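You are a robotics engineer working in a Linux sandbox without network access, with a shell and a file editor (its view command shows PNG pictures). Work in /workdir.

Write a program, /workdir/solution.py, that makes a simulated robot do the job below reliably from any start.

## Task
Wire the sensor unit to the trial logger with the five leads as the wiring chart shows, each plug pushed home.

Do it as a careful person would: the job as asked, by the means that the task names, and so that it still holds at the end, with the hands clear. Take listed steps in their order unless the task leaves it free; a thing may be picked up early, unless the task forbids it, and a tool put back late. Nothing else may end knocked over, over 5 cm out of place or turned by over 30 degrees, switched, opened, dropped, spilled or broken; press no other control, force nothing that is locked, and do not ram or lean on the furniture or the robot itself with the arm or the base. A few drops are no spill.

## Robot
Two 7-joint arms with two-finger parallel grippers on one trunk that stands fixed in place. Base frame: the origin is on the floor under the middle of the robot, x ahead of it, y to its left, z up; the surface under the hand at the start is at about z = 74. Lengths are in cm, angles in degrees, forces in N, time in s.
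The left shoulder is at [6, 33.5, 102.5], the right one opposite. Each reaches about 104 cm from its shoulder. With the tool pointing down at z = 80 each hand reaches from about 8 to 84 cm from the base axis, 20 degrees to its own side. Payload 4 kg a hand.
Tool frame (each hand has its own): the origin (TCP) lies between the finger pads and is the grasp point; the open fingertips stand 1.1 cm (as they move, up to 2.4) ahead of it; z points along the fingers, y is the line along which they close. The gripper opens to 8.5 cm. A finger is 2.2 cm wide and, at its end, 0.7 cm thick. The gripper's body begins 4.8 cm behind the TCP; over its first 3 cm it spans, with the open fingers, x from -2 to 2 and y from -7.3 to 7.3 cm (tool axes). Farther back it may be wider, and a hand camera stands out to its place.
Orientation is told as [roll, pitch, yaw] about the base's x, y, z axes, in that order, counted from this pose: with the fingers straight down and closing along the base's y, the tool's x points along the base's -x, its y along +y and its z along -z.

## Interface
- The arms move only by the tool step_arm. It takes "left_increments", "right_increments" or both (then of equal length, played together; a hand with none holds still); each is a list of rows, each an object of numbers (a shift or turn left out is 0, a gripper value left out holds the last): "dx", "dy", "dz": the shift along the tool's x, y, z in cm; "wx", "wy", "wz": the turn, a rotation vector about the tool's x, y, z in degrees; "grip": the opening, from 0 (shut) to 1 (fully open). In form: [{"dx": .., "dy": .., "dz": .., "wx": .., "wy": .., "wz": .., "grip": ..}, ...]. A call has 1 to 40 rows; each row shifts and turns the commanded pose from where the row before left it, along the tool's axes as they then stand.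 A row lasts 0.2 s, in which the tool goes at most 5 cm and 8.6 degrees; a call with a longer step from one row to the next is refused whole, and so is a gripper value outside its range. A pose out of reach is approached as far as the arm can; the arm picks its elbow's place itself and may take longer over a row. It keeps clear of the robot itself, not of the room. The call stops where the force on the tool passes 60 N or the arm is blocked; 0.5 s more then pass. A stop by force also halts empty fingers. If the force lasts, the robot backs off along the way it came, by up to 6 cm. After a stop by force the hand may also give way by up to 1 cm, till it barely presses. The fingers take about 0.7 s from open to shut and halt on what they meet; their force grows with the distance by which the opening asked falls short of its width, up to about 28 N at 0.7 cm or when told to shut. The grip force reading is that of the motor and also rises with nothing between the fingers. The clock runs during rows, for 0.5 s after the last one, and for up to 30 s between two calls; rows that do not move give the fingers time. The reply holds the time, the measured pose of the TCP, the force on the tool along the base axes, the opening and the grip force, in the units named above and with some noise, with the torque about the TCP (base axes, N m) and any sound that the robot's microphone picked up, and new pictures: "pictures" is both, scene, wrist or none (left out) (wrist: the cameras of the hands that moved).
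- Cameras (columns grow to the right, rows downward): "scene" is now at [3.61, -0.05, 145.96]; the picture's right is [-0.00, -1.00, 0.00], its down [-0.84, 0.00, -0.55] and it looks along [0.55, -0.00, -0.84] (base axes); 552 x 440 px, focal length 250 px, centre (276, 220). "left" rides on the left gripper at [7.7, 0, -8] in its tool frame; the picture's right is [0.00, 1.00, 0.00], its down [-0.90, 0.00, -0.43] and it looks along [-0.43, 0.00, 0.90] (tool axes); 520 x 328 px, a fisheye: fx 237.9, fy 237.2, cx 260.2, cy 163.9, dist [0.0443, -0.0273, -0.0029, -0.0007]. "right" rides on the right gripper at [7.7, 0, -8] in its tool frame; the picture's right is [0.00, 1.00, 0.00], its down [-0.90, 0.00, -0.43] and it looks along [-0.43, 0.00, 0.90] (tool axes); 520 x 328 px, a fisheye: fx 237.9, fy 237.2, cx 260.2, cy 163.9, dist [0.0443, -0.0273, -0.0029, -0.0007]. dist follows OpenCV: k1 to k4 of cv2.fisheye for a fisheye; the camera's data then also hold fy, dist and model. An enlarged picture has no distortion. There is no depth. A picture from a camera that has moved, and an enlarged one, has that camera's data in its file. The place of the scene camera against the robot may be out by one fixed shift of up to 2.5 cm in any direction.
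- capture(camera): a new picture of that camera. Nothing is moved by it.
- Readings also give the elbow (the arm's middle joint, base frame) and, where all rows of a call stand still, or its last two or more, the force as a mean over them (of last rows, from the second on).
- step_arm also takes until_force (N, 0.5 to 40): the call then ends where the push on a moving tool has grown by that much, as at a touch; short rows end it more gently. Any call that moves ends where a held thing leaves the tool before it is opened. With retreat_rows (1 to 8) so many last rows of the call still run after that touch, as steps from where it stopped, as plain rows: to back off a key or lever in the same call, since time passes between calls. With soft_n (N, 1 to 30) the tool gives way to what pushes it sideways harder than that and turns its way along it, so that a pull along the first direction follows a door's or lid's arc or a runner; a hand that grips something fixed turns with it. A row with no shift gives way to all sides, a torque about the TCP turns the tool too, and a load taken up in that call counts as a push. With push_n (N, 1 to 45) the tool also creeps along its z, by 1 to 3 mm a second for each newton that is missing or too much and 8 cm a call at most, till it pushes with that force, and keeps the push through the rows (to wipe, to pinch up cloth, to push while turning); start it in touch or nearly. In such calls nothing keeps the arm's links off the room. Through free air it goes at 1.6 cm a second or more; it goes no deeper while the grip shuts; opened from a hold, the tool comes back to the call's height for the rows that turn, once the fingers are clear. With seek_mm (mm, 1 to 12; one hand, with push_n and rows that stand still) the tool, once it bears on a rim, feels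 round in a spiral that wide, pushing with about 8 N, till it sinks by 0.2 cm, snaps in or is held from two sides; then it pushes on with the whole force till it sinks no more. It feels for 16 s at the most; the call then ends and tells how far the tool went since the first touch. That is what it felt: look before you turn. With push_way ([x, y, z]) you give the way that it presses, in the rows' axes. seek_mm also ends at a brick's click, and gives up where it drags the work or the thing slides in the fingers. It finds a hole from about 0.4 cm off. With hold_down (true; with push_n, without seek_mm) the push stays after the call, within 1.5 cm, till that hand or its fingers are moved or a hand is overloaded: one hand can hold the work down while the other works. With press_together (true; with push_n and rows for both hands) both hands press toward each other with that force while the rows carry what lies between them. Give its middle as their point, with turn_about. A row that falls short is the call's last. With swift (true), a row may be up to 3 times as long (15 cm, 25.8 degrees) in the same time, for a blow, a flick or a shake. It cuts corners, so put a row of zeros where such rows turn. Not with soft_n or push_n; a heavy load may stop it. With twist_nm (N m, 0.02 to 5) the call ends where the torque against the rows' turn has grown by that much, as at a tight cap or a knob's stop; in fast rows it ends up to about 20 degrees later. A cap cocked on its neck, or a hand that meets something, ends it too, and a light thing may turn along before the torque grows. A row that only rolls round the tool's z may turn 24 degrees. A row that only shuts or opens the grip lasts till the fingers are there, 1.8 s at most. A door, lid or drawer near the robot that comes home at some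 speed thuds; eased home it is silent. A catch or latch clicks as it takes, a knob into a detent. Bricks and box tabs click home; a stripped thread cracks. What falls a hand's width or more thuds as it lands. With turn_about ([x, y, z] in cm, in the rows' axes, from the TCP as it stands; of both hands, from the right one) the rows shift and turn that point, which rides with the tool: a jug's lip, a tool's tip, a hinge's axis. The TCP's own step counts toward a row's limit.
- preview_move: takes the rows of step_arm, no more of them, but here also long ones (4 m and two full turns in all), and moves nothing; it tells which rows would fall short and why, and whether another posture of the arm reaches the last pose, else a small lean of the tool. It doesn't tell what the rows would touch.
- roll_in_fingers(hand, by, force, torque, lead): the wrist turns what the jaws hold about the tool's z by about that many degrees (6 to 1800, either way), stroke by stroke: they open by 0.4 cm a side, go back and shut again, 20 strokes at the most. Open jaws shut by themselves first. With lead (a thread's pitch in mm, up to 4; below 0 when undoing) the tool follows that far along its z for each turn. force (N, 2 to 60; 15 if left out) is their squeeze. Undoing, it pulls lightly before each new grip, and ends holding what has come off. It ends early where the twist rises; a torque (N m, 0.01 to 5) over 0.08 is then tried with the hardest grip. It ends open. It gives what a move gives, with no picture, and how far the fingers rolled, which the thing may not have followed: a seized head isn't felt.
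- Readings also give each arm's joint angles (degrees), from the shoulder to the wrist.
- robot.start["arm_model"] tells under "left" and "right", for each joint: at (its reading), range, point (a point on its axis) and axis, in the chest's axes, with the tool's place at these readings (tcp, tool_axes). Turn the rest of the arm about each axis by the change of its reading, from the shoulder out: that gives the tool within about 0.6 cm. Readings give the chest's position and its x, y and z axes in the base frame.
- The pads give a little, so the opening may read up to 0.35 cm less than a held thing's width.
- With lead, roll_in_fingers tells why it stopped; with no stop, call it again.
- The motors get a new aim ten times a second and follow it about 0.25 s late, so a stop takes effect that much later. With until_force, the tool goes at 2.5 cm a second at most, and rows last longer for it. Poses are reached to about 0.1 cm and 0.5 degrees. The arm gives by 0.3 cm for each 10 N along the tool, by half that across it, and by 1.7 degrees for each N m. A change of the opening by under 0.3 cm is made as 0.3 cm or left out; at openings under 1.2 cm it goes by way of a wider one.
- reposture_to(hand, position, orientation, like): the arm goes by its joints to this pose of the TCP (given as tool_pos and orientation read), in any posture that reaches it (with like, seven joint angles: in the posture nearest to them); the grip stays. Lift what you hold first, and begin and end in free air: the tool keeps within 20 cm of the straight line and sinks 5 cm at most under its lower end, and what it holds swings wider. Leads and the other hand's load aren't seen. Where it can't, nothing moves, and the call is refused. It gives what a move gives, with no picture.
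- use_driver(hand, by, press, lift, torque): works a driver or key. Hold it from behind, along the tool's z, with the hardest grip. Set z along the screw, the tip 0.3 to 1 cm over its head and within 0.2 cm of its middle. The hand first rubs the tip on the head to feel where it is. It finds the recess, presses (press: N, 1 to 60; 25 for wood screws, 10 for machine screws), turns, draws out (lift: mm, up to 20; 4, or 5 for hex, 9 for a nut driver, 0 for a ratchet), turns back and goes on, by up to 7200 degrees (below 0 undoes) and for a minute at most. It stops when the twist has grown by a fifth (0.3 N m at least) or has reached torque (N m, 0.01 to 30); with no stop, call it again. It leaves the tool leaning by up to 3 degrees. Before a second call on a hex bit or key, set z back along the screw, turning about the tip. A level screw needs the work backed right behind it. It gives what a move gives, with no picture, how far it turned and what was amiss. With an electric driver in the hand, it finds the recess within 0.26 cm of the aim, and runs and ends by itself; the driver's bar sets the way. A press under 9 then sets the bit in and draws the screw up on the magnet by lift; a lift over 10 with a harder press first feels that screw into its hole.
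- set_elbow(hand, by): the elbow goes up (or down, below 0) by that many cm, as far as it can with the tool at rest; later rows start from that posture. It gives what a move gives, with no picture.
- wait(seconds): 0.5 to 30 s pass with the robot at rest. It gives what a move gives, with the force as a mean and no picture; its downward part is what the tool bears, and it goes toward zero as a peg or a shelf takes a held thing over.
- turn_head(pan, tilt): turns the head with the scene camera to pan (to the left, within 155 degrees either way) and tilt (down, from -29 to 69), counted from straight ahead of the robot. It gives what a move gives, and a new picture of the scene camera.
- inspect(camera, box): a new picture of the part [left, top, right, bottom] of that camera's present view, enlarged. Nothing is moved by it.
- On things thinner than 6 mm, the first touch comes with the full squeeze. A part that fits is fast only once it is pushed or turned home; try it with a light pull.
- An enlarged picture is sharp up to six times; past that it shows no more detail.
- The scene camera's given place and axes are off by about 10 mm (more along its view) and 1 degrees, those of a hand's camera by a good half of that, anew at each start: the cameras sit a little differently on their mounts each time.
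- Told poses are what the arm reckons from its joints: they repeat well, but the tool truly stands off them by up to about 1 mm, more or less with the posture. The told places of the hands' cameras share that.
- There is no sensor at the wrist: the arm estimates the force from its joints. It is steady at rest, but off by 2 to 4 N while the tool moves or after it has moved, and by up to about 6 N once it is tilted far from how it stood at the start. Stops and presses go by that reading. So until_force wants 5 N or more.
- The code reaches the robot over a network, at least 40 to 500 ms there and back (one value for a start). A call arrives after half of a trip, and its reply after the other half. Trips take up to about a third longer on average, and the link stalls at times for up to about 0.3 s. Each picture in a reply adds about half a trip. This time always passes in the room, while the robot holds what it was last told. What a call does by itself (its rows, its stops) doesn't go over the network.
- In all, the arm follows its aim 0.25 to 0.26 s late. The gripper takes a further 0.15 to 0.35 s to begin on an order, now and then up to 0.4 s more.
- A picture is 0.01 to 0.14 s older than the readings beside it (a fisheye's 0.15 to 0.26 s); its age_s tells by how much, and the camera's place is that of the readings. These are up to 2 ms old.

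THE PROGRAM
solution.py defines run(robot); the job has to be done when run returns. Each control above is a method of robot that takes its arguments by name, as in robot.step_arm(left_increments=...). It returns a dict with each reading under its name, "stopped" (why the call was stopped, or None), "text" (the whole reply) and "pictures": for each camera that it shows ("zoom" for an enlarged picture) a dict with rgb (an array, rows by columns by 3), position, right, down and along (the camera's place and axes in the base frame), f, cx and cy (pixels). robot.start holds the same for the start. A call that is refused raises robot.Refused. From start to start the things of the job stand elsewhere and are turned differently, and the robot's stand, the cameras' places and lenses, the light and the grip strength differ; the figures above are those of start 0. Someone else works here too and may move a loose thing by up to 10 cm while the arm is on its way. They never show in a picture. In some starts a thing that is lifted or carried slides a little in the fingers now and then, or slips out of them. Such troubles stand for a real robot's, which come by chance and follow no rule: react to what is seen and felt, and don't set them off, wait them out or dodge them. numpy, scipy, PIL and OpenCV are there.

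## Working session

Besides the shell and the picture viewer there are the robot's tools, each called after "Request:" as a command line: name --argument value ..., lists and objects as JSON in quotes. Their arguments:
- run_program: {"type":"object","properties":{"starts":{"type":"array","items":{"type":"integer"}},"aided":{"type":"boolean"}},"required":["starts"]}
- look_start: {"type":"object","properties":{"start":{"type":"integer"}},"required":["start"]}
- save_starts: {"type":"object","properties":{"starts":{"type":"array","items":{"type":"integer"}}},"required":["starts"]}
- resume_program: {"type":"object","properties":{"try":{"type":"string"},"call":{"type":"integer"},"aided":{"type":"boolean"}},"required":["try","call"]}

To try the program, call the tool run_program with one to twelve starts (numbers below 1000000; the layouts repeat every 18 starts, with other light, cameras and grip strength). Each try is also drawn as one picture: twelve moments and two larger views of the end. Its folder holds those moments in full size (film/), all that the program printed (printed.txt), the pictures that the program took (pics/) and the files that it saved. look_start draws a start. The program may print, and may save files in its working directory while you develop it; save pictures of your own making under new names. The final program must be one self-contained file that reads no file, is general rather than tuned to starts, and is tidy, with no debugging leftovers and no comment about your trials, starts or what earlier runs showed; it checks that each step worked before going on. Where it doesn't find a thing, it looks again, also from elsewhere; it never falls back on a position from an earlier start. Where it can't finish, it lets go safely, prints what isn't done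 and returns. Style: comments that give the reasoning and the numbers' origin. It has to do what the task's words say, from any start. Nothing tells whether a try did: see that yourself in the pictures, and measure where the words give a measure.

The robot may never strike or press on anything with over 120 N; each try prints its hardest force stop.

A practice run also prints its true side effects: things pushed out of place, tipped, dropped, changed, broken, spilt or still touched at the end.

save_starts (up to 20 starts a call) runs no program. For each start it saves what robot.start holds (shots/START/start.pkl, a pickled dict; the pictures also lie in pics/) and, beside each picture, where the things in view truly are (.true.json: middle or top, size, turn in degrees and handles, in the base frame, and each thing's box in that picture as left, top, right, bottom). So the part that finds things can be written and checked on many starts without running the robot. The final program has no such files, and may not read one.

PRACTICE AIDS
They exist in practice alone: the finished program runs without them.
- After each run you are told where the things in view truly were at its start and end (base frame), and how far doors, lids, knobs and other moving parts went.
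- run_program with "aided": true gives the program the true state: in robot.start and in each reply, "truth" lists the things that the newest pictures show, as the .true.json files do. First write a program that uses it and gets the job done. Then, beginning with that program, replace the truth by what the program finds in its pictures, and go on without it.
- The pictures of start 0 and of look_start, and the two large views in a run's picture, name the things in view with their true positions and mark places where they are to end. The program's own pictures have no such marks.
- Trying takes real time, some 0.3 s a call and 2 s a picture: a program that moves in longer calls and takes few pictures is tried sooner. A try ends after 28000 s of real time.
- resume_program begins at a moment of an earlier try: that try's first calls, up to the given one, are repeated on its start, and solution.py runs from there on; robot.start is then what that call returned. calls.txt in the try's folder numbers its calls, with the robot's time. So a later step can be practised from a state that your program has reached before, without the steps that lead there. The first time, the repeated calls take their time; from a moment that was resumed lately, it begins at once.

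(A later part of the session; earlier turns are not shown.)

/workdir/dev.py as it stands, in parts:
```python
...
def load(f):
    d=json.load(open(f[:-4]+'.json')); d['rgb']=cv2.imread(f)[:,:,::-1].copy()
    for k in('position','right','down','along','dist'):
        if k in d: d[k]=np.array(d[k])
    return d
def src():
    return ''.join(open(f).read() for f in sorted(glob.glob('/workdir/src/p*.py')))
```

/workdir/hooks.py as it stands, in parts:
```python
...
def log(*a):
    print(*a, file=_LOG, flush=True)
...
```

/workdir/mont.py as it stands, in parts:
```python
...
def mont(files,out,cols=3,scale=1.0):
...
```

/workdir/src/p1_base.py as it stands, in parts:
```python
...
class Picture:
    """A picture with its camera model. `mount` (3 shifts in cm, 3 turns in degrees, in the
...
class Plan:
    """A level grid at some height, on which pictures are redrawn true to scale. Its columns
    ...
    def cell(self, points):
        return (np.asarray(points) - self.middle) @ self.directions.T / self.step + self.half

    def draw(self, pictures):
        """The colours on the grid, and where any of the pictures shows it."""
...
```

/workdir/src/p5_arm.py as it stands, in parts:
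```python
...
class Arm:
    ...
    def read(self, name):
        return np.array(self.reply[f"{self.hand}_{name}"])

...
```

```bash
cd /workdir && python3 summ.py 016 | cut -c1-700; ls runs/016_start3; cat dev.py mont.py
```

```text
016_start0 t=876 green1R50c87@90 r0.04 SHIFT-green@177 green0R50c102@227 r-0.03 blue1R50c74@343 r-0.00 SHIFT-blue@432 blue0L50c91@479 r-0.01 SHIFT-white@584 white0L50c70@620 r-0.02 SHIFT-white@721 white1L50c105@766 r-0.00 red1R50c68@875 r0.04 SHIFT-red@966 red0L50c87@1009 r-0.00 yellow0L50c58@1103 r-0.01 yellow1L50c107@1178 r-0.02 r-0.04 r-0.03 r-0.01 r0.03 r0.04 r0.08 r0.04 r0.13 r0.15 r0.11 

016_start1 t=1026 red1R60c88@80 r0.05 red0R50c103@162 r-0.04 white0L50c80@272 r0.01 white1L50c102@352 r-0.02 SHIFT-green@460 SHIFT-green@500 blue1R60c74@541 r0.19 SHIFT-blue@637 blue0R50c107@681 r-0.01 yellow0L50c118@792 r-0.03 TIP_BOX@871 SHIFT-green@881 TIP_BOX@918 SHIFT-green@924 yellow1R50c136@961 r0.01 TIP_BOX@1058 SHIFT-green@1072 TIP_BOX@1110 SHIFT-green@1116 SHIFT-green@1211 SHIFT-green@1304 SHIFT-green@1404 green1R60c134@1444 r-0.07 rNone rNone rNone rNone rNone r0.17 r0.40 r-0.05 r-0.08 r-0.03 

016_start12 t=686 red1R40c91@81 r-0.00 SHIFT-red@169 SHIFT-red@224 red0L50c146@272 r-0.02 yellow0R50c159@371 r-0.04 yellow1L50c91@457 r-0.02 blue1R40c117@564 r-0.00 blue0L60c101@642 r0.03 green0L60c106@737 r-0.02 green1L40c107@813 r-0.01 white0R60c130@916 REF@938 r-0.02 r0.03 r0.01 r0.02 r-0.01 r-0.01 r-0.54 r0.01 r-0.02 r-0.04 rNone 

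016_start13 t=895 red1R50c71@81 r0.01 red0L50c121@164 r-0.03 white0L50c66@264 [take the white plug is no longer there@269] [plug_in the white plug is no longer there@274] yellow0L60c86@296 r-0.06 SHIFT-yellow@381 yellow1L50c97@428 r-0.05 white1R40c102@536 r-0.05 white0L40c88@613 r-0.02 SHIFT-blue@757 SHIFT-blue@846 blue1L50c86@884 r-0.03 blue0L50c71@966 r-0.02 green1R40c87@1060 [enter_socket the right arm did not get where it was sent@1087] [plug_in the right arm did not get where it was sent@1097] green1R40c86@1114 [enter_socket the right arm did not get where it was sent@1141] REF@1144 [plug_in the right arm did not get where it was sent@1154] SHIFT-green@1172 green1R40c86@1204 r-0.05 gree

016_start14 t=1089 white0L50c66@81 r0.01 SHIFT-white@171 white1L50c94@220 r-0.01 yellow1R50c61@331 r0.07 yellow0R50c101@413 r0.03 red1R50c77@530 r-0.02 red0R50c111@609 r0.01 SHIFT-blue@726 SHIFT-blue@767 SHIFT-blue@812 SHIFT-green@857 green1R40c91@899 r2.16 r0.04 SHIFT-green@999 SHIFT-green@1049 SHIFT-green@1099 SHIFT-green@1149 SHIFT-green@1203 SHIFT-green@1257 SHIFT-green@1315 SHIFT-green@1373 SHIFT-blue@1431 SHIFT-green@1479 blue0R50c99@1536 r0.01 green0R50c101@1624 r0.03 r-0.06 r-0.08 r-0.09 r-0.13 r-0.09 r-0.09 rNone r-0.14 r-0.19 r-0.12 

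016_start15 t=1302 TIP_BOX@80 SHIFT-blue@86 TIP_BOX@131 SHIFT-blue@138 red1R50c72@190 r-0.05 TIP_BOX@273 SHIFT-blue@285 SHIFT-red@334 SHIFT-red@389 red0R50c90@438 r-0.02 green1R60c105@546 r-0.07 SHIFT-green@631 green0R50c86@678 r-0.02 white0L50c71@787 r-0.02 white1L40c118@867 r-0.14 TIP_BOX@967 SHIFT-blue@984 heard: pop@1004 yellow1L50c120@1024 [enter_socket the box is not where it was@1051] [plug_in the box is not where it was@1065] yellow0L50c104@1089 r-0.06 yellow1L40c114@1166 heard: thud | stoppe@1191 [plug_in the left arm was stopped on its way@1200] SHIFT-yellow@1219 yellow1L50c99@1262 [enter_socket the box is not where it was@1296] [plug_in the box is not where it was@1315] SHIFT-yell

016_start2 t=631 white1R50c62@82 r-0.05 white0R50c108@165 r-0.02 yellow0L60c86@277 r-0.01 yellow1L50c99@358 r-0.04 red1R50c86@469 r0.01 red0R50c115@548 r-0.04 blue1L50c95@657 r-0.01 blue0R40c131@739 r0.03 green0L50c91@849 r-0.02 green1L50c101@924 r-0.04 r0.08 r0.02 r0.00 r-0.03 r-0.06 r-0.02 r-0.03 r-0.04 r-0.07 r-0.50 

016_start3 t=734 white0L60c99@83 [take the white plug is no longer there@88] [plug_in the white plug is no longer there@93] red1R50c71@119 r-0.01 SHIFT-red@206 red0L50c136@257 r-0.05 white1R40c99@356 r0.05 white0R50c108@433 r-0.03 SHIFT-blue@593 SHIFT-green@636 green0L60c83@670 r-0.03 green1L50c99@747 rNone SHIFT-blue@919 SHIFT-blue@1010 SHIFT-blue@1101 blue1L50c97@1133 r0.24 blue0L60c99@1213 r0.04 r0.01 r-0.03 rNone r-0.10 r-0.12 r-0.03 r0.30 rNone rNone r-0.06 

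016_start5 t=780 white1R50c72@79 r-0.01 SHIFT-white@165 white0R50c101@217 r0.02 red1R40c92@326 r-0.02 red0L50c135@404 r-0.03 blue1R40c100@501 r-0.06 blue0L60c104@576 r0.01 SHIFT-green@722 SHIFT-green@808 SHIFT-green@899 SHIFT-green@991 green1L50c109@1032 r-0.01 yellow0L60c110@1171 r-0.01 yellow1L50c95@1247 r-0.06 SHIFT-green@1359 green0R40c123@1400 r-0.05 r-0.01 r-0.04 r-0.03 r-0.07 r-0.08 r-0.02 r-0.05 r0.02 r0.03 r0.03 

016_start6 t=1323 TIP_BOX@80 SHIFT-green@87 TIP_BOX@135 SHIFT-green@142 TIP_BOX@190 SHIFT-green@196 white0L50c66@242 r-0.02 white1L50c109@326 r-0.02 red1R50c63@436 r-0.02 red0R50c110@517 r0.08 TIP_BOX@628 SHIFT-green@642 yellow0L50c75@683 r0.00 yellow1L50c97@762 r-0.03 SHIFT-green@874 green0L40c85@912 r-0.01 SHIFT-green@1014 green1L40c121@1060 r-0.01 blue1R40c116@1171 r0.08 blue0L50c92@1248 [take the fingers came down on something@1262] [plug_in the fingers came down on something@1272] blue0L50c91@1287 [take the fingers came down on something@1301] [plug_in the fingers came down on something@1311] SHIFT-blue@1328 blue0L50c114@1369 [take the fingers came down on something@1387] [plug_in the f

016_start7 t=736 red1R50c73@80 r-0.01 red0R50c121@161 r0.06 white0L50c82@272 r-0.05 white1L50c100@351 r-0.03 SHIFT-blue@463 SHIFT-green@504 green1R50c78@542 r-0.01 green0R50c101@617 r-0.05 SHIFT-blue@728 TIP_BOX@762 SHIFT-blue@768 SHIFT-blue@818 TIP_BOX@849 SHIFT-blue@855 blue1R50c90@892 r-0.02 blue0R50c119@967 r-0.05 r-0.00 r-0.06 r1.16 r-0.11 r-0.13 r-0.01 r-0.02 r1.18 r-0.09 r-0.02 

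016_start8 t=1185 TIP_BOX@80 SHIFT-blue@86 TIP_BOX@136 SHIFT-blue@142 TIP_BOX@186 SHIFT-blue@192 TIP_BOX@236 SHIFT-blue@242 yellow1R50c82@294 r-0.01 yellow0R50c98@375 r-0.01 SHIFT-blue@543 SHIFT-green@598 SHIFT-blue@690 SHIFT-green@746 SHIFT-blue@844 SHIFT-green@908 red1R40c117@959 r-0.05 red0L50c115@1039 r-0.02 SHIFT-white@1154 SHIFT-blue@1252 SHIFT-green@1310 blue1R40c123@1359 rNone SHIFT-blue@1457 blue0R40c131@1503 heard: thud@1530 [enter_socket the blue plug is not in the fingers@1536] [plug_in the blue plug is not in the fingers@1556] blue0L40c112@1582 [enter_socket the left arm did not get where it was sent@1618] [plug_in the left arm did not get where it was sent@1635] blue0L50c77@165

calls.txt
film
film.png
log.txt
pics
printed.txt
solution.py
import json,glob,cv2,numpy as np,os,pickle
def load(f):
    d=json.load(open(f[:-4]+'.json')); d['rgb']=cv2.imread(f)[:,:,::-1].copy()
    for k in('position','right','down','along','dist'):
        if k in d: d[k]=np.array(d[k])
    return d
def src():
    return ''.join(open(f).read() for f in sorted(glob.glob('/workdir/src/p*.py')))
import sys,cv2,numpy as np,os
def mont(files,out,cols=3,scale=1.0):
    ims=[cv2.imread(f) if isinstance(f,str) else f for f in files]
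    h=max(i.shape[0] for i in ims); w=max(i.shape[1] for i in ims)
    rows=(len(ims)+cols-1)//cols
    g=np.zeros((rows*h,cols*w,3),np.uint8)
    for k,i in enumerate(ims):
        i=i.copy()
        if isinstance(files[k],str): cv2.putText(i,os.path.basename(files[k])[:-4],(3,14),0,0.5,(0,255,255),1)
        g[k//cols*h:k//cols*h+i.shape[0],k%cols*w:k%cols*w+i.shape[1]]=i
    if scale!=1: g=cv2.resize(g,None,fx=scale,fy=scale,interpolation=cv2.INTER_AREA if scale<1 else cv2.INTER_CUBIC)
    cv2.imwrite(out,g)
if __name__=='__main__':
    mont(sys.argv[4:],sys.argv[1],int(sys.argv[2]),float(sys.argv[3]))
```

```bash
cd /workdir && cat > last.py <<'E'
# python3 last.py run out : whole-table plan of the last look
import sys,glob
from dev import *
exec(src())
def plan_of(run,idx):
    fs=[f for f in sorted(glob.glob(f'/workdir/runs/{run}/pics/*.png')) if '/000_' not in f]
    pics=[Picture(load(fs[i-1 if i>0 else i]),np.zeros(6)) for i in idx]
    plan=Plan([50,0,74.7],-90,(56,34),0.125)
    rgb,seen=plan.draw(pics)
    im=np.ascontiguousarray(rgb[...,::-1].astype(np.uint8))
    for x in range(20,90,10):
        c=plan.cell([x,55,74.7]).astype(int); cv2.putText(im,str(x),tuple(c),0,0.4,(0,255,255),1)
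    for y in range(-50,51,10):
        c=plan.cell([17,y,74.7]).astype(int); cv2.putText(im,str(y),tuple(c),0,0.4,(0,255,255),1)
    return im
if __name__=='__main__':
    from mont import mont
    a=sys.argv[4:]
    mont([plan_of(r,[int(n),int(n)+1,int(n)+2]) for r,n in zip(a[::2],a[1::2])],sys.argv[1],int(sys.argv[2]),float(sys.argv[3]))
E
python3 last.py v/a.png 2 0.9 016_start3 -5 016_start7 -5 016_start12 -5 016_start14 -5; tail -22 runs/016_start12/log.txt | cut -c1-200
```

```text
  = fit_plug [<red [57.24, 34.7, 80.45] az15.4 el-89.5> 0.93]
  = measure_rise 0.03
  = fit_plug [<blue [56.94, 30.7, 80.42] az19.2 el-89.4> 1.00]
  = measure_rise 0.01
  = fit_plug [<yellow [56.63, 26.72, 80.43] az19.6 el-89.1> 0.98]
  = measure_rise 0.02
  = fit_plug [<green [56.33, 22.74, 80.4] az0.9 el-89.3> 1.00]
  = measure_rise -0.01
  = fit_plug [<white [56.02, 18.76, 80.4] az-2.7 el-89.3> 0.93]
  = measure_rise -0.01
   #374 inspect scene pic100
  = fit_plug [<red [57.77, 5.58, 79.89] az-167.8 el-88.1> 0.95]
  = measure_rise -0.54
  = fit_plug [<blue [58.79, 9.43, 80.43] az-4.6 el-88.6> 0.78]
  = measure_rise 0.01
  = fit_plug [<yellow [55.49, -2.11, 80.41] az13.3 el-89.2> 1.00]
  = measure_rise -0.02
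  = fit_plug [<green [54.39, -5.96, 80.39] az-10.4 el-89.4> 1.00]
  = measure_rise -0.04
  = fit_plug [<white [56.64, 1.5, 79.95] az112.5 el-88.4> 0.42]
  = measure_rise None
real 735.4577836990356
```

View /workdir/v/a.png

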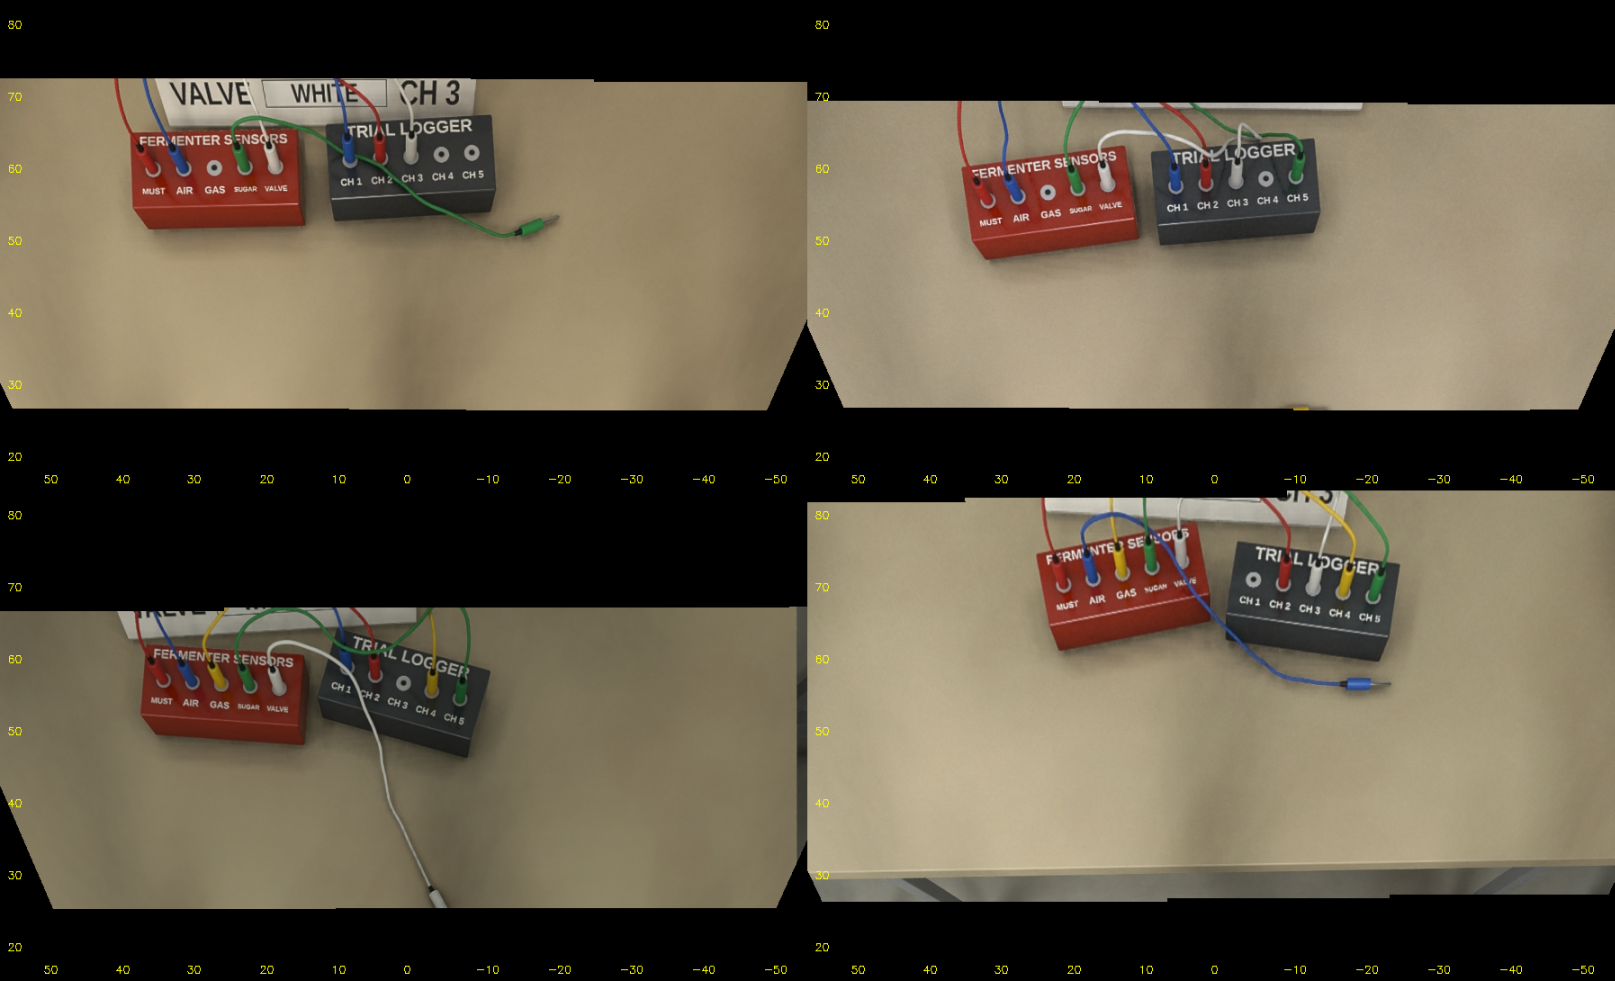

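```bash
cd /workdir && sed -n '747,850p' runs/016_start3/log.txt | grep -v "solve_sight\|refine_box" | cut -c1-190 | sed -n '14,75p'
```

```text
   #267 step t463.1 l [41.83,-0.68,78.69] o50.2,35.5 F[0.1,2.5,-1.2] w2.84/0.1 q[5,67,-29,74,-16,71,129] 
        true [57.7, 19.3, 79.4] tilt 0
   #268 step t464.6 l [41.98,-0.54,76.52] o50.0,34.9 F[-1.7,2.3,-1.1] w2.84/0.0 q[6,69,-28,73,-16,71,131] 
        true [57.7, 19.3, 79.4] tilt 0
   #269 step t465.8 l [41.96,-0.54,76.51] o50.0,34.9 F[-1.8,2.2,-1.1] w1.4/42.7 q[6,69,-28,73,-16,71,131] 
        true [57.7, 19.3, 79.4] tilt 0
  = take [41.88,-0.6,76.5,-145.02,50.0]
   #270 step t466.9 l [41.91,-0.58,80.54] o49.8,34.7 F[-1.5,2.8,-1.8] w1.4/42.6 q[6,65,-29,74,-16,73,129] 
        true [57.7, 19.3, 79.4] tilt 0
        true [39.4, -2.3, 78.7] tilt 90
   #272 inspect left pic76
  = fit_plug [<green [40.19, -1.77, 78.67] az-143.5 el-0.8> 0.92]
  = fit_plug [<green [40.17, -1.79, 78.55] az-143.5 el0.3> 0.92]
  = measure_hold <green [-0.06, 0.03, 2.75] az-2.6 el50.6>
   #273 step t469.4 l [41.82,-0.61,89.54] o50.1,34.9 F[-2.4,2.6,-3.1] w1.4/42.8 q[4,57,-31,73,-18,80,123] 
        true [57.7, 19.3, 79.4] tilt 0
        true [39.4, -2.3, 87.7] tilt 90
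   #274 repo t471.9 l [47.79,0.28,89.56] o24.6,24.5 F[-0.6,1.7,-1.7] w1.4/42.6 q[7,56,-47,65,15,81,110] 
        true [57.7, 19.2, 79.4] tilt 0
        true [46.0, -0.5, 86.6] tilt 65
   #275 repo t475.1 l [50.84,-11.02,93.51] o-19.4,3.7 F[-1.3,-1.4,-0.5] w1.4/43.2 q[27,52,-56,70,62,77,92] 
        true [57.7, 19.2, 79.4] tilt 0
        true [51.5, -10.9, 90.1] tilt 21
>> enter_socket [left <green [-0.06, 0.03, 2.75] az-2.6 el50.6> 1 [-176.49 7 20]]
   #277 capture left pic77
  = track [<box [59.08, -2.73, 78.85] -86.1> 0.64]
  = track [<box [59.09, -2.73, 78.85] -86.1> 0.65]
   #278 step t477.8 l [57.91,-10.75,86.46] o-39.2,3.3 F[-1.3,-4.6,0.6] w1.4/42.4 q[33,56,-42,81,85,64,72] 
        true [57.7, 19.2, 79.4] tilt 0
        true [59.8, -10.6, 83.5] tilt 1
   #280 inspect left pic78
  = fit_plug [<green [59.71, -10.63, 84.44] az-62.3 el-88.1> 0.88]
  = fit_plug [<green [59.78, -10.64, 84.39] az-166.2 el-82.4> 0.97]
  = measure_hold <green [-0.15, -0.02, 2.78] az-2.0 el43.3>
   #281 step t480.2 l [57.59,-10.57,85.71] o-47.1,3.6 F[-0.7,-4.8,0.9] w1.4/42.9 q[37,56,-37,87,94,65,59] 
        true [57.7, 19.2, 79.4] tilt 0
        true [59.8, -10.4, 83.0] tilt 7
   #282 step t482.0 l [57.57,-10.63,85.14] o-47.0,3.3 F[-0.8,-4.1,2.4] w1.4/43.3 q[37,57,-37,86,94,65,59] stopped in row 6 (left hand): the force on the tool changed by as much as was asked;
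        true [57.7, 19.2, 79.4] tilt 0
        true [59.8, -10.4, 82.4] tilt 6
   #283 step t499.2 l [57.88,-10.99,84.86] o-47.4,7.5 F[-0.2,-2.0,8.2] w1.4/42.8 q[40,58,-35,82,91,68,59] the left tool went since the first touch: [0.24, -0.37, -0.27]
   #284 step t500.0 l [57.39,-10.68,85.41] o-45.8,3.6 F[-0.5,-4.2,-0.6] w1.4/42.4 q[37,56,-36,86,92,64,60] 
        true [57.7, 19.2, 79.4] tilt 0
        true [59.6, -10.4, 82.8] tilt 8
   #286 inspect left pic79
  = fit_plug [<green [59.52, -10.55, 83.77] az137.5 el-89.4> 0.90]
  = fit_plug [<green [59.54, -10.55, 83.8] az6.1 el-85.1> 0.90]
  = measure_hold <green [-0.29, 0.02, 2.67] az0.8 el43.8>
   #287 step t502.0 l [57.61,-10.81,85.64] o-46.3,3.7 F[-0.4,-4.7,-0.4] w1.4/42.6 q[37,56,-36,86,92,64,60] 
        true [57.7, 19.2, 79.4] tilt 0
        true [59.9, -10.6, 83.1] tilt 8
   #288 step t503.7 l [57.61,-10.82,84.92] o-46.6,3.2 F[-1.3,-3.6,2.3] w1.4/43.5 q[38,56,-35,86,93,64,59] stopped in row 5 (left hand): the force on the tool changed by as much as was asked;
        true [57.7, 19.2, 79.4] tilt 0
        true [59.9, -10.6, 82.4] tilt 9
   #289 step t519.1 l [57.47,-10.29,83.75] o-47.9,6.6 F[-0.5,-2.6,1.5] w1.4/43.0 q[40,58,-32,85,92,65,55] the left tool went since the first touch: [-0.18, 0.57, -1.15] | stopped in row 1 (l
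  = enter_socket [<green [-0.29, 0.02, 2.67] az0.8 el43.8> 1.18]
>> push [left 1.82 -176.49]
   #290 step t520.4 l [57.13,-10.35,81.17] o-48.7,6.8 F[-6.2,0.5,19.5] w1.37/42.4 q[42,60,-30,86,95,64,51] 
        true [57.7, 19.2, 79.4] tilt 0
        true [60.7, -9.8, 80.0] tilt 74
   #291 step t521.2 l [57.21,-10.29,81.18] o-48.2,6.5 F[-2.5,-4.2,4.7] w1.37/42.7 q[41,60,-30,86,94,64,52] 
        true [57.7, 19.2, 79.4] tilt 0
```

```bash
cd /workdir && cat > st1.py <<'E'
import sys,re,glob
n=0
for d in sorted(glob.glob(f'/workdir/runs/{sys.argv[1]}*')):
    L=open(d+'/log.txt').read().split('\n')
    for i,l in enumerate(L):
        if l.startswith('  = measure_hold'):
            a,b=[re.search(r'az(\S+) el(\S+)> (\S+)\]',L[i-k]) for k in (2,1)]
            sa,sb=float(a[3]),float(b[3]); n+=1
            if float(a[2])>-45: kind='pick'
            else: kind='sock'
            tb=[x.split('tilt')[1] for x in L[i-7:i-2] if 'true' in x]
            j=i+2; ta=[]
            while 'true' in L[j]: ta.append(L[j].split('tilt')[1]); j+=1
            pic=re.search(r'pic\d+',L[i-3])[0]
            big=kind=='sock' and ta and max(map(float,ta))>3
            if sb>sa+0.06 or sa<0.8 or big: print(d.split('_')[-1],i,pic,kind,l.split('<')[1].split()[0],sa,a[2],sb,b[2],'before',tb,'after',ta)
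print(n)
E
python3 st1.py 016
```

```text
start0 500 pic52 pick blue 0.87 -0.5 0.94 0.6 before [' 90', ' 0'] after [' 90', ' 0']
start0 666 pic67 sock white 0.71 -89.1 0.91 -71.8 before [' 8', ' 19'] after []
start1 95 pic20 pick red 0.92 -0.6 0.99 1.2 before [' 89'] after [' 90']
start1 209 pic30 sock red 0.83 -88.3 0.97 -82.6 before [' 1', ' 0'] after []
start1 556 pic60 pick blue 0.84 -0.3 0.9 1.6 before [' 90'] after [' 90']
start1 587 pic63 sock blue 0.87 -87.7 0.98 -85.7 before [' 1', ' 4'] after []
start1 706 pic73 pick blue 0.85 -1.3 0.98 0.5 before [' 90', ' 1'] after [' 90', ' 1']
start1 1004 pic101 sock yellow 0.88 -87.1 0.98 -85.1 before [' 0', ' 2'] after []
start1 1479 pic131 sock green 0.88 -88.8 0.95 -87.4 before [' 74', ' 1'] after []
start12 595 pic62 sock blue 0.83 -88.5 0.92 -89.3 before [' 2'] after []
start12 770 pic78 sock green 0.88 -88.0 0.95 -86.7 before [' 3'] after []
start12 954 pic94 sock white 0.85 -89.6 0.92 -88.4 before [' 1'] after []
start13 329 pic42 sock yellow 0.88 -89.1 0.99 -81.6 before [' 7'] after []
start13 1235 pic118 sock green 0.76 -88.4 0.97 -89.5 before [' 2'] after []
start14 114 pic22 sock white 0.88 -89.3 0.99 -83.5 before [' 1'] after []
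start14 364 pic42 sock yellow 0.91 -88.4 0.99 -82.4 before [' 2'] after []
start14 440 pic48 pick yellow 0.87 -2.0 0.97 -0.2 before [' 90', ' 0'] after [' 90', ' 0']
start14 1649 pic145 pick green 0.79 -2.9 0.93 -2.5 before [' 90', ' 0'] after [' 90', ' 0']
start15 205 pic30 pick red 0.9 -0.4 0.99 1.1 before [' 90'] after [' 90']
start15 561 pic59 pick green 0.9 0.2 0.99 1.8 before [' 90'] after [' 90']
start15 820 pic81 sock white 0.84 -89.0 0.92 -82.5 before [' 2'] after []
start15 912 pic89 sock white 0.81 -87.6 0.88 -88.3 before [' 1', ' 3'] after []
start15 1104 pic106 pick yellow 0.86 -0.3 0.92 1.1 before [' 90'] after [' 90']
start15 1122 pic108 sock yellow 0.81 -89.0 0.92 -87.7 before [' 1'] after []
start15 1749 pic162 pick blue 0.78 -1.4 0.9 0.5 before [' 90'] after [' 89']
start3 794 pic78 sock green 0.88 -88.1 0.97 -82.4 before [' 0', ' 1'] after []
start3 1234 pic105 pick blue 0.85 0.4 0.91 1.6 before [' 91', ' 1'] after [' 90', ' 0']
start5 597 pic64 pick blue 0.91 0.6 0.98 1.7 before [' 91', ' 0'] after [' 91', ' 0']
start6 275 pic37 sock white 0.86 -88.2 0.93 -85.3 before [' 3'] after []
start6 809 pic82 sock yellow 0.92 -89.6 1.0 -83.4 before [' 1', ' 2'] after []
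start6 932 pic92 pick green 0.91 -1.1 1.0 -7.5 before [' 82', ' 82'] after [' 88']
start6 961 pic95 sock green 0.74 -88.5 0.86 -80.4 before [' 6', ' 9'] after []
start6 1089 pic105 pick green 0.83 -0.6 0.9 -7.1 before [' 1', ' 82'] after [' 1', ' 94']
start6 1111 pic107 sock green 0.71 -87.8 0.85 -70.1 before [' 1', ' 21'] after []
start7 208 pic30 sock red 0.86 -89.8 0.99 -83.7 before [' 5', ' 0'] after []
start7 664 pic70 sock green 0.9 -87.7 0.99 -85.3 before [' 2', ' 0'] after []
start8 992 pic82 sock red 0.9 -89.4 1.0 -88.4 before [' 0'] after []
start8 1381 pic108 pick blue 0.73 0.4 0.85 -9.3 before [' 81', ' 81'] after [' 94']
start8 1399 pic110 sock blue 0.55 -88.4 0.73 -65.3 before [' 45'] after []
start8 1769 pic139 pick white 0.9 -0.3 0.97 0.6 before [' 90'] after [' 90']
232
```

```bash
cd /workdir && python3 - <<'E'
import glob
from mont import mont
def f(run,n): return [f for f in sorted(glob.glob(f'/workdir/runs/016_start{run}/pics/*.png')) if '/000_' not in f][n-1]
mont([f(3,76),f(3,78),f(14,22),f(14,42),f(1,30),f(13,42)],'v/a.png',3,1.0)
E
```

```text
(no output)
```

View /workdir/v/a.png

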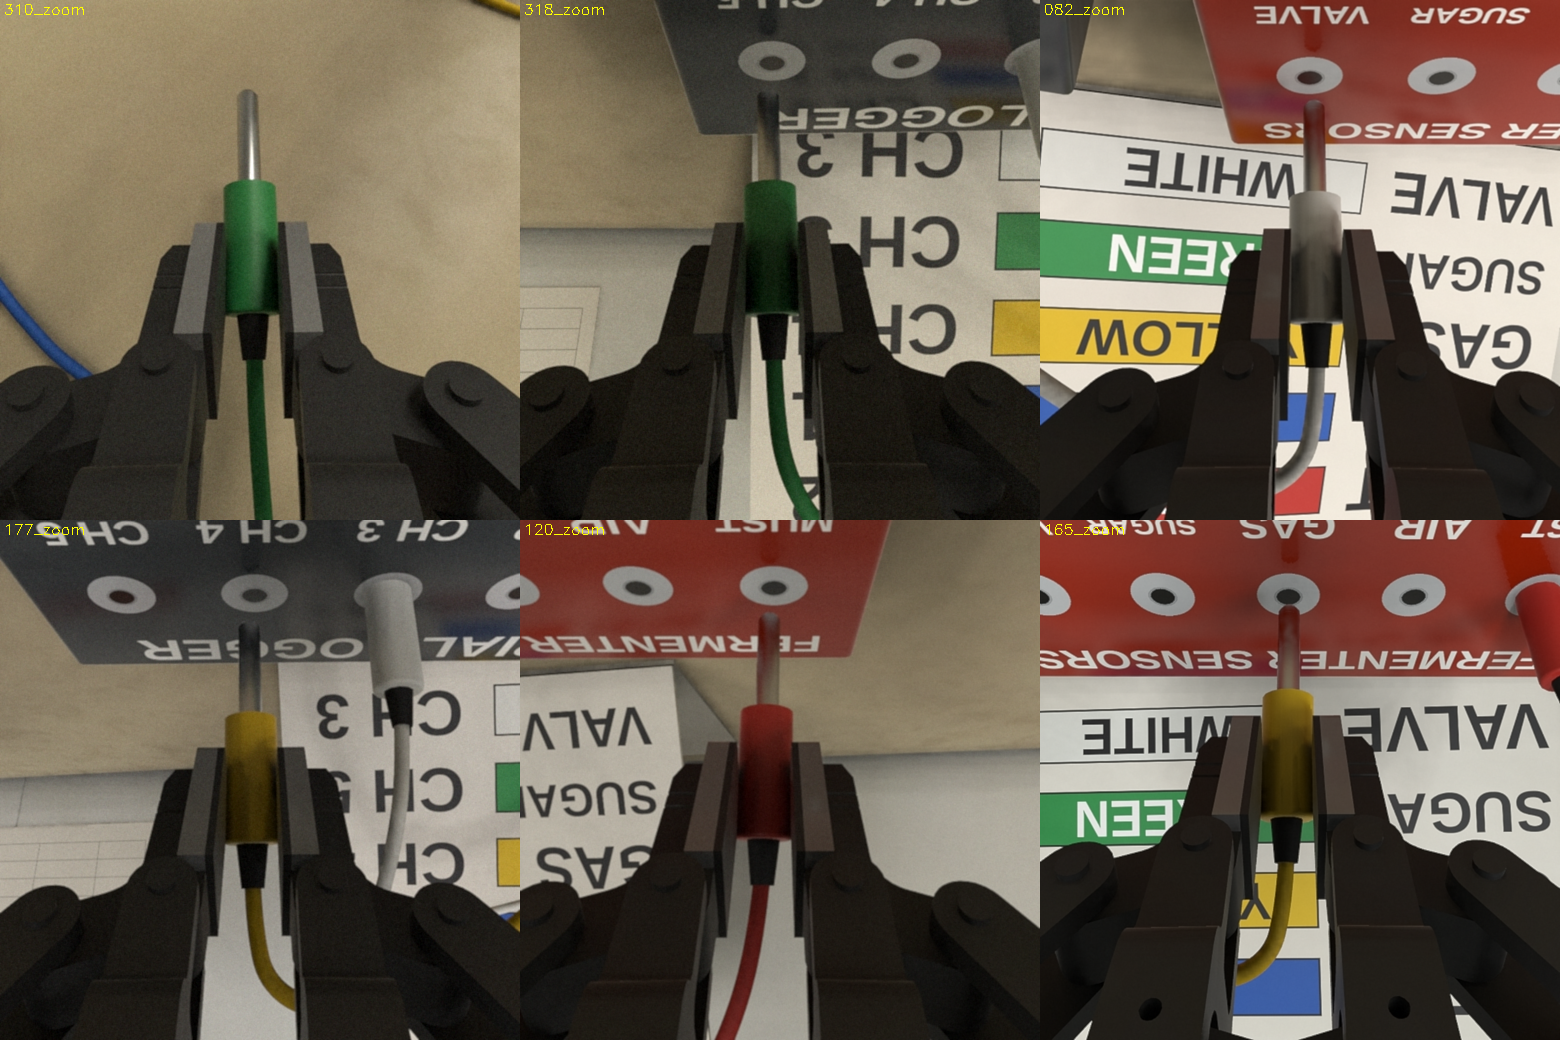

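```bash
cd /workdir && F='solve_sight\|refine_box\|  true\|= track'; sed -n '1078,1090p' runs/016_start13/log.txt | grep -v "$F" | cut -c1-260; echo; sed -n '1290,1400p' runs/016_start13/log.txt | grep -A32 ">> enter_socket" | grep -v 'solve_sight\|refine_box\|= track\|fit_plug' | cut -c1-200;  sed -n '1290,1400p' runs/016_start13/log.txt | grep -A22 ">> see_home" | grep -v 'solve_sight\|refine_box\|= track\|fit_plug\|true' | cut -c1-200
```

```text
   #366 repo t663.4 r [55.89,-10.42,93.2] o-29.5,-0.3 F[0.7,-2.2,0.7] w1.4/43.6 q[5,31,-41,105,-118,-42,-83] 
>> enter_socket [right <green [0.05, -0.04, 2.61] az0.4 el40.4> 1 [-180.45 7 20]]
   #368 capture right pic101
   #369 step t667.5 r [42.94,-16.6,87.92] o-44.7,-0.5 F[0.2,-0.3,1.1] w1.4/43.9 q[7,38,-56,145,-71,-68,-152] right hand out of reach, approached as far as the arm can: row 5 (row 5: joint 4 at its end (1 is at the shoulder); short by 1.6 cm and 2.0 degrees)
!! enter_socket the right arm did not get where it was sent
   #370 step t669.4 r [31.78,-18.67,93.25] o-29.9,-0.5 F[2.1,-0.1,0.7] w1.4/43.8 q[-36,12,-97,142,-116,-42,-111] 

>> enter_socket [left <green [-0.17, 0.0, 2.63] az-0.8 el51.0> 0 [-173.87 7 20]]
   #464 capture left pic125
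   #465 step t851.1 l [64.43,18.37,86.38] o-39.0,5.7 F[-0.8,-0.6,-2.2] w1.4/44.1 q[12,38,-16,109,-84,-27,-115] 
        true [66.2, 18.7, 83.4] tilt 1
        true [65.0, -10.5, 79.4] tilt 0
   #467 inspect left pic126
  = measure_hold <green [-0.19, 0.08, 2.57] az0.2 el48.8>
   #468 step t853.8 l [64.44,18.36,85.98] o-41.3,5.9 F[-0.5,-2.2,-1.9] w1.4/43.5 q[12,38,-16,111,-75,-29,-125] 
        true [66.3, 18.6, 83.0] tilt 1
        true [65.0, -10.5, 79.4] tilt 0
   #469 step t856.5 l [64.48,18.34,83.91] o-41.0,6.6 F[0.4,-0.8,-4.1] w1.4/44.3 q[12,41,-17,112,-70,-30,-130] stopped in row 8 (left hand): the force on the tool changed by as much as was asked; the c
        true [66.3, 18.6, 81.0] tilt 0
        true [65.0, -10.5, 79.4] tilt 0
  = enter_socket [<green [-0.19, 0.08, 2.57] az0.2 el48.8> 1.44]
>> push [left 1.56 -173.87]
   #470 step t857.8 l [64.47,18.3,82.45] o-43.4,7.0 F[-1.7,0.6,21.4] w1.4/43.9 q[12,44,-19,113,-61,-36,-139] 
        true [66.3, 18.6, 79.6] tilt 1
        true [65.0, -10.5, 79.4] tilt 0
   #471 step t858.9 l [64.52,18.32,82.5] o-41.8,6.3 F[-0.8,-2.0,4.3] w1.37/43.3 q[12,44,-17,112,-66,-33,-134] 
        true [66.3, 18.6, 79.7] tilt 1
        true [65.0, -10.5, 79.4] tilt 0
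>> let_go [left green 0]
   #472 step t861.0 l [64.49,18.31,82.64] o-41.8,6.3 F[-0.8,-1.5,-1.5] w2.24/0.0 q[12,43,-17,112,-66,-33,-134] 
        true [66.3, 18.6, 79.8] tilt 0
        true [65.0, -10.5, 79.4] tilt 0
>> see_home [left green 0 0.38 -173.87]
   #476 step t865.5 l [65.55,18.53,85.35] o-41.0,6.0 F[0.0,-1.2,-1.3] w2.24/0.0 q[12,40,-16,110,-75,-28,-124] 
   #477 step t867.0 l [65.53,18.52,85.34] o-41.0,6.0 F[0.2,-1.3,-1.5] w0.64/4.3 q[12,40,-16,110,-75,-28,-124] 
>> push [left 1.68 -173.87]
   #478 step t868.3 l [65.53,18.44,84.74] o-43.6,6.4 F[-8.8,1.3,39.8] w0.76/7.3 q[12,42,-17,111,-66,-32,-133] 
   #479 step t869.2 l [65.63,18.45,84.94] o-41.6,5.6 F[-4.0,-0.1,7.5] w0.76/7.0 q[13,41,-15,110,-73,-29,-126] 
>> let_go [left green 0]
   #480 step t871.0 l [65.68,18.46,84.91] o-41.4,5.7 F[-0.2,-0.6,-2.2] w2.16/0.1 q[13,41,-15,109,-74,-29,-125] 
   #481 step t872.5 l [62.44,18.11,88.16] o-41.0,5.9 F[0.2,-1.9,-0.7] w2.16/0.0 q[14,34,-16,114,-80,-28,-121] 
   #483 inspect left pic128
```

```bash
cd /workdir && sed -n '1133,1200p' runs/016_start3/log.txt | grep -A22 "= enter_socket" | grep -v 'solve_sight\|refine_box\|= track\|fit_plug' | cut -c1-200; echo; sed -n '541,620p' runs/016_start1/log.txt | grep -B8 -A12 "= enter_socket" | grep -v 'solve_sight\|refine_box\|= track\|fit_plug' | cut -c1-200; sed -n '84,89p' runs/016_start3/log.txt | cut -c1-200;  sed -n '265,270p' runs/016_start13/log.txt | cut -c1-200
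```

```text
  = enter_socket [<blue [-0.19, 0.01, 2.58] az0.2 el49.9> 1.50]
>> push [left 1.50 -176.07]
   #369 step t672.7 l [56.85,5.23,82.05] o-42.6,4.4 F[-3.5,-1.5,29.5] w1.4/42.9 q[29,46,-23,112,104,45,42] 
        true [58.7, 5.5, 79.6] tilt 0
   #370 step t673.5 l [56.84,5.24,82.13] o-40.5,3.4 F[-1.4,-4.7,3.1] w1.4/42.5 q[28,45,-23,110,99,43,48] 
        true [58.7, 5.5, 79.7] tilt 1
>> let_go [left blue 1]
   #371 step t674.7 l [56.78,5.24,81.99] o-40.0,3.3 F[-2.2,-4.6,0.5] w2.23/0.0 q[28,45,-23,110,99,43,48] 
        true [58.7, 5.5, 79.7] tilt 1
   #372 step t676.1 l [53.56,5.01,85.83] o-40.0,3.8 F[-0.5,-4.6,-0.4] w2.23/0.1 q[29,39,-25,114,93,44,51] 
        true [58.7, 5.5, 79.7] tilt 1
   #374 inspect left pic100
  = measure_rise 0.24
  = let_go 0.24
>> see_home [left blue 1 0.24 -176.07]
   #375 step t678.6 l [49.88,4.73,93.23] o-20.2,3.7 F[-0.8,-2.5,-0.6] w2.23/0.1 q[10,34,-48,98,52,56,96] 
        true [58.7, 5.5, 79.7] tilt 1
>> rest [left]
   #376 repo t683.3 l [69.16,0.69,112.69] o55.8,90.0 F[-2.5,-3.8,-2.2] w2.23/0.0 q[-13,32,-48,96,-19,-3,69] 
        true [58.7, 5.5, 79.7] tilt 1
   #377 repo t687.4 l [71.63,46.92,111.57] o51.0,-104.8 F[-0.4,-5.9,-0.2] w2.23/0.2 q[-30,28,-46,94,-90,-48,60] 
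        true [58.7, 5.5, 79.7] tilt 1

  = measure_hold <blue [-0.65, 0.04, 2.54] az2.3 el55.9>
   #236 step t452.4 r [55.46,-9.28,85.82] o-33.8,-1.6 F[2.0,-2.0,1.1] w1.4/25.6 q[27,34,-13,113,-99,-28,-110] 
        true [57.2, -9.3, 83.2] tilt 1
   #237 step t455.0 r [55.54,-9.26,84.06] o-34.1,-2.0 F[1.9,-2.3,3.4] w1.37/25.2 q[29,36,-12,114,-93,-27,-118] stopped in row 8 (right hand): the force on the tool changed by as much as was asked; the
        true [57.3, -9.3, 81.4] tilt 3
  = enter_socket [<blue [-0.65, 0.04, 2.54] az2.3 el55.9> 1.15]
>> push [right 1.85 -182.02]
   #238 step t456.3 r [55.63,-9.14,81.92] o-36.4,-2.4 F[3.5,-1.1,26.2] w1.37/26.0 q[31,40,-10,116,-80,-29,-133] 
        true [57.5, -9.2, 79.6] tilt 1
   #239 step t457.3 r [55.62,-9.16,81.96] o-34.6,-1.9 F[7.2,3.0,-0.1] w1.37/25.3 q[30,39,-10,115,-85,-27,-126] 
        true [57.4, -9.2, 79.7] tilt 1
>> let_go [right blue 1]
   #240 step t459.1 r [55.62,-9.16,81.95] o-34.5,-1.8 F[0.9,0.2,1.9] w2.16/0.1 q[30,39,-10,114,-86,-27,-126] 
        true [57.5, -9.2, 79.7] tilt 1
   #241 step t460.7 r [52.56,-9.18,86.11] o-34.0,-1.9 F[1.4,0.0,-1.3] w2.16/0.1 q[31,32,-12,117,-98,-29,-116] 
        true [57.5, -9.2, 79.7] tilt 1
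   #243 inspect right pic64
>> plug_in [<white [29.92, 38.5, 74.71] az95.0 el0.0> 0 [99.48 left <white [-0.37, 0.0, 2.51] az0.0 el60.0> [5,55,-54,124,-129,-101,-17] [-16,39,-67,100,-131,-64,-69]v [-178.15 7 20]]]
>> take [left [5,55,-54,124,-129,-101,-17] <white [-0.37, 0.0, 2.51] az0.0 el60.0> <white [29.92, 38.5, 74.71] az95.0 el0.0> 2.80]
   #47 repo t108.0 l [30.07,36.58,89.29] o60.2,-85.0 F[-0.1,-1.4,2.2] w8.51/0.0 q[8,53,-49,124,-130,-98,-15] 
   #48 step t109.5 l [30.35,33.45,83.28] o59.7,-85.0 F[-0.3,-0.8,1.5] w5.53/0.1 q[13,62,-46,120,-127,-95,-20] 
   #50 capture left pic19
!! take the white plug is no longer there
>> plug_in [<white [40.31, 40.92, 74.7] az90.0 el0.0> 0 [66.37 left <white [-0.16, 0.0, 2.62] az0.0 el50.0> [-6,47,-50,116,-117,-93,8] [-3,36,-47,94,-130,-54,-69]v [-173.85 7 20]]]
>> take [left [-6,47,-50,116,-117,-93,8] <white [-0.16, 0.0, 2.62] az0.0 el50.0> <white [40.31, 40.92, 74.7] az90.0 el0.0> 2.80]
   #109 repo t211.8 l [40.36,39.06,89.52] o50.0,-90.1 F[4.0,0.3,-0.2] w2.24/0.1 q[-4,45,-46,116,-118,-90,10] 
   #110 step t213.4 l [40.24,36.03,83.47] o50.0,-90.2 F[2.9,0.3,1.4] w5.52/0.0 q[2,54,-43,115,-116,-89,2] 
   #112 capture left pic35
!! take the white plug is no longer there
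```

```bash
cd /workdir && cat >> mont.py <<'E'
def pics(run,*ns):
    import glob
    fs=[f for f in sorted(glob.glob(f'/workdir/runs/{run}/pics/*.png')) if '/000_' not in f]
    return [fs[n-1 if n>0 else n] for n in ns]
E
python3 - <<'E'
from mont import *
mont(pics('016_start13',126,128)+pics('016_start3',99,100)+pics('016_start1',63,64)+pics('016_start3',19)+pics('016_start13',35),'v/a.png',4,0.75)
E
```

```text
(no output)
```

View /workdir/v/a.png

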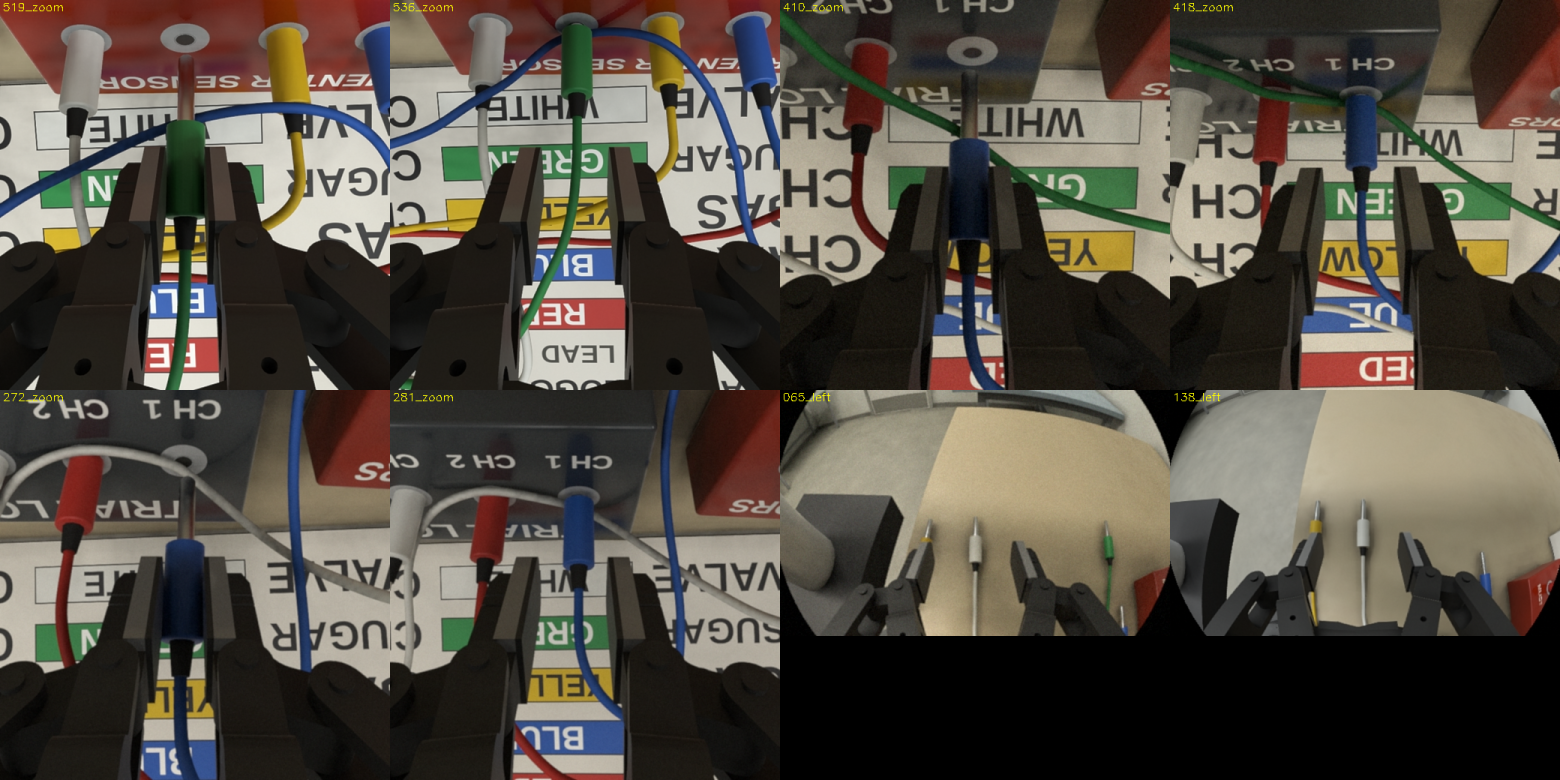

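```bash
cd /workdir && ls runs/016_start0/film; python3 - <<'E'
from mont import *
mont(sum([pics(f'016_start{s}',-2,-1) for s in (0,2,5,13,12,7)],[]),'v/a.png',4,0.7)
E
```

```text
00_0s.png
01_29s.png
02_68s.png
03_95s.png
04_149s.png
05_192s.png
06_278s.png
07_349s.png
08_492s.png
09_623s.png
10_819s.png
11_880s.png
```

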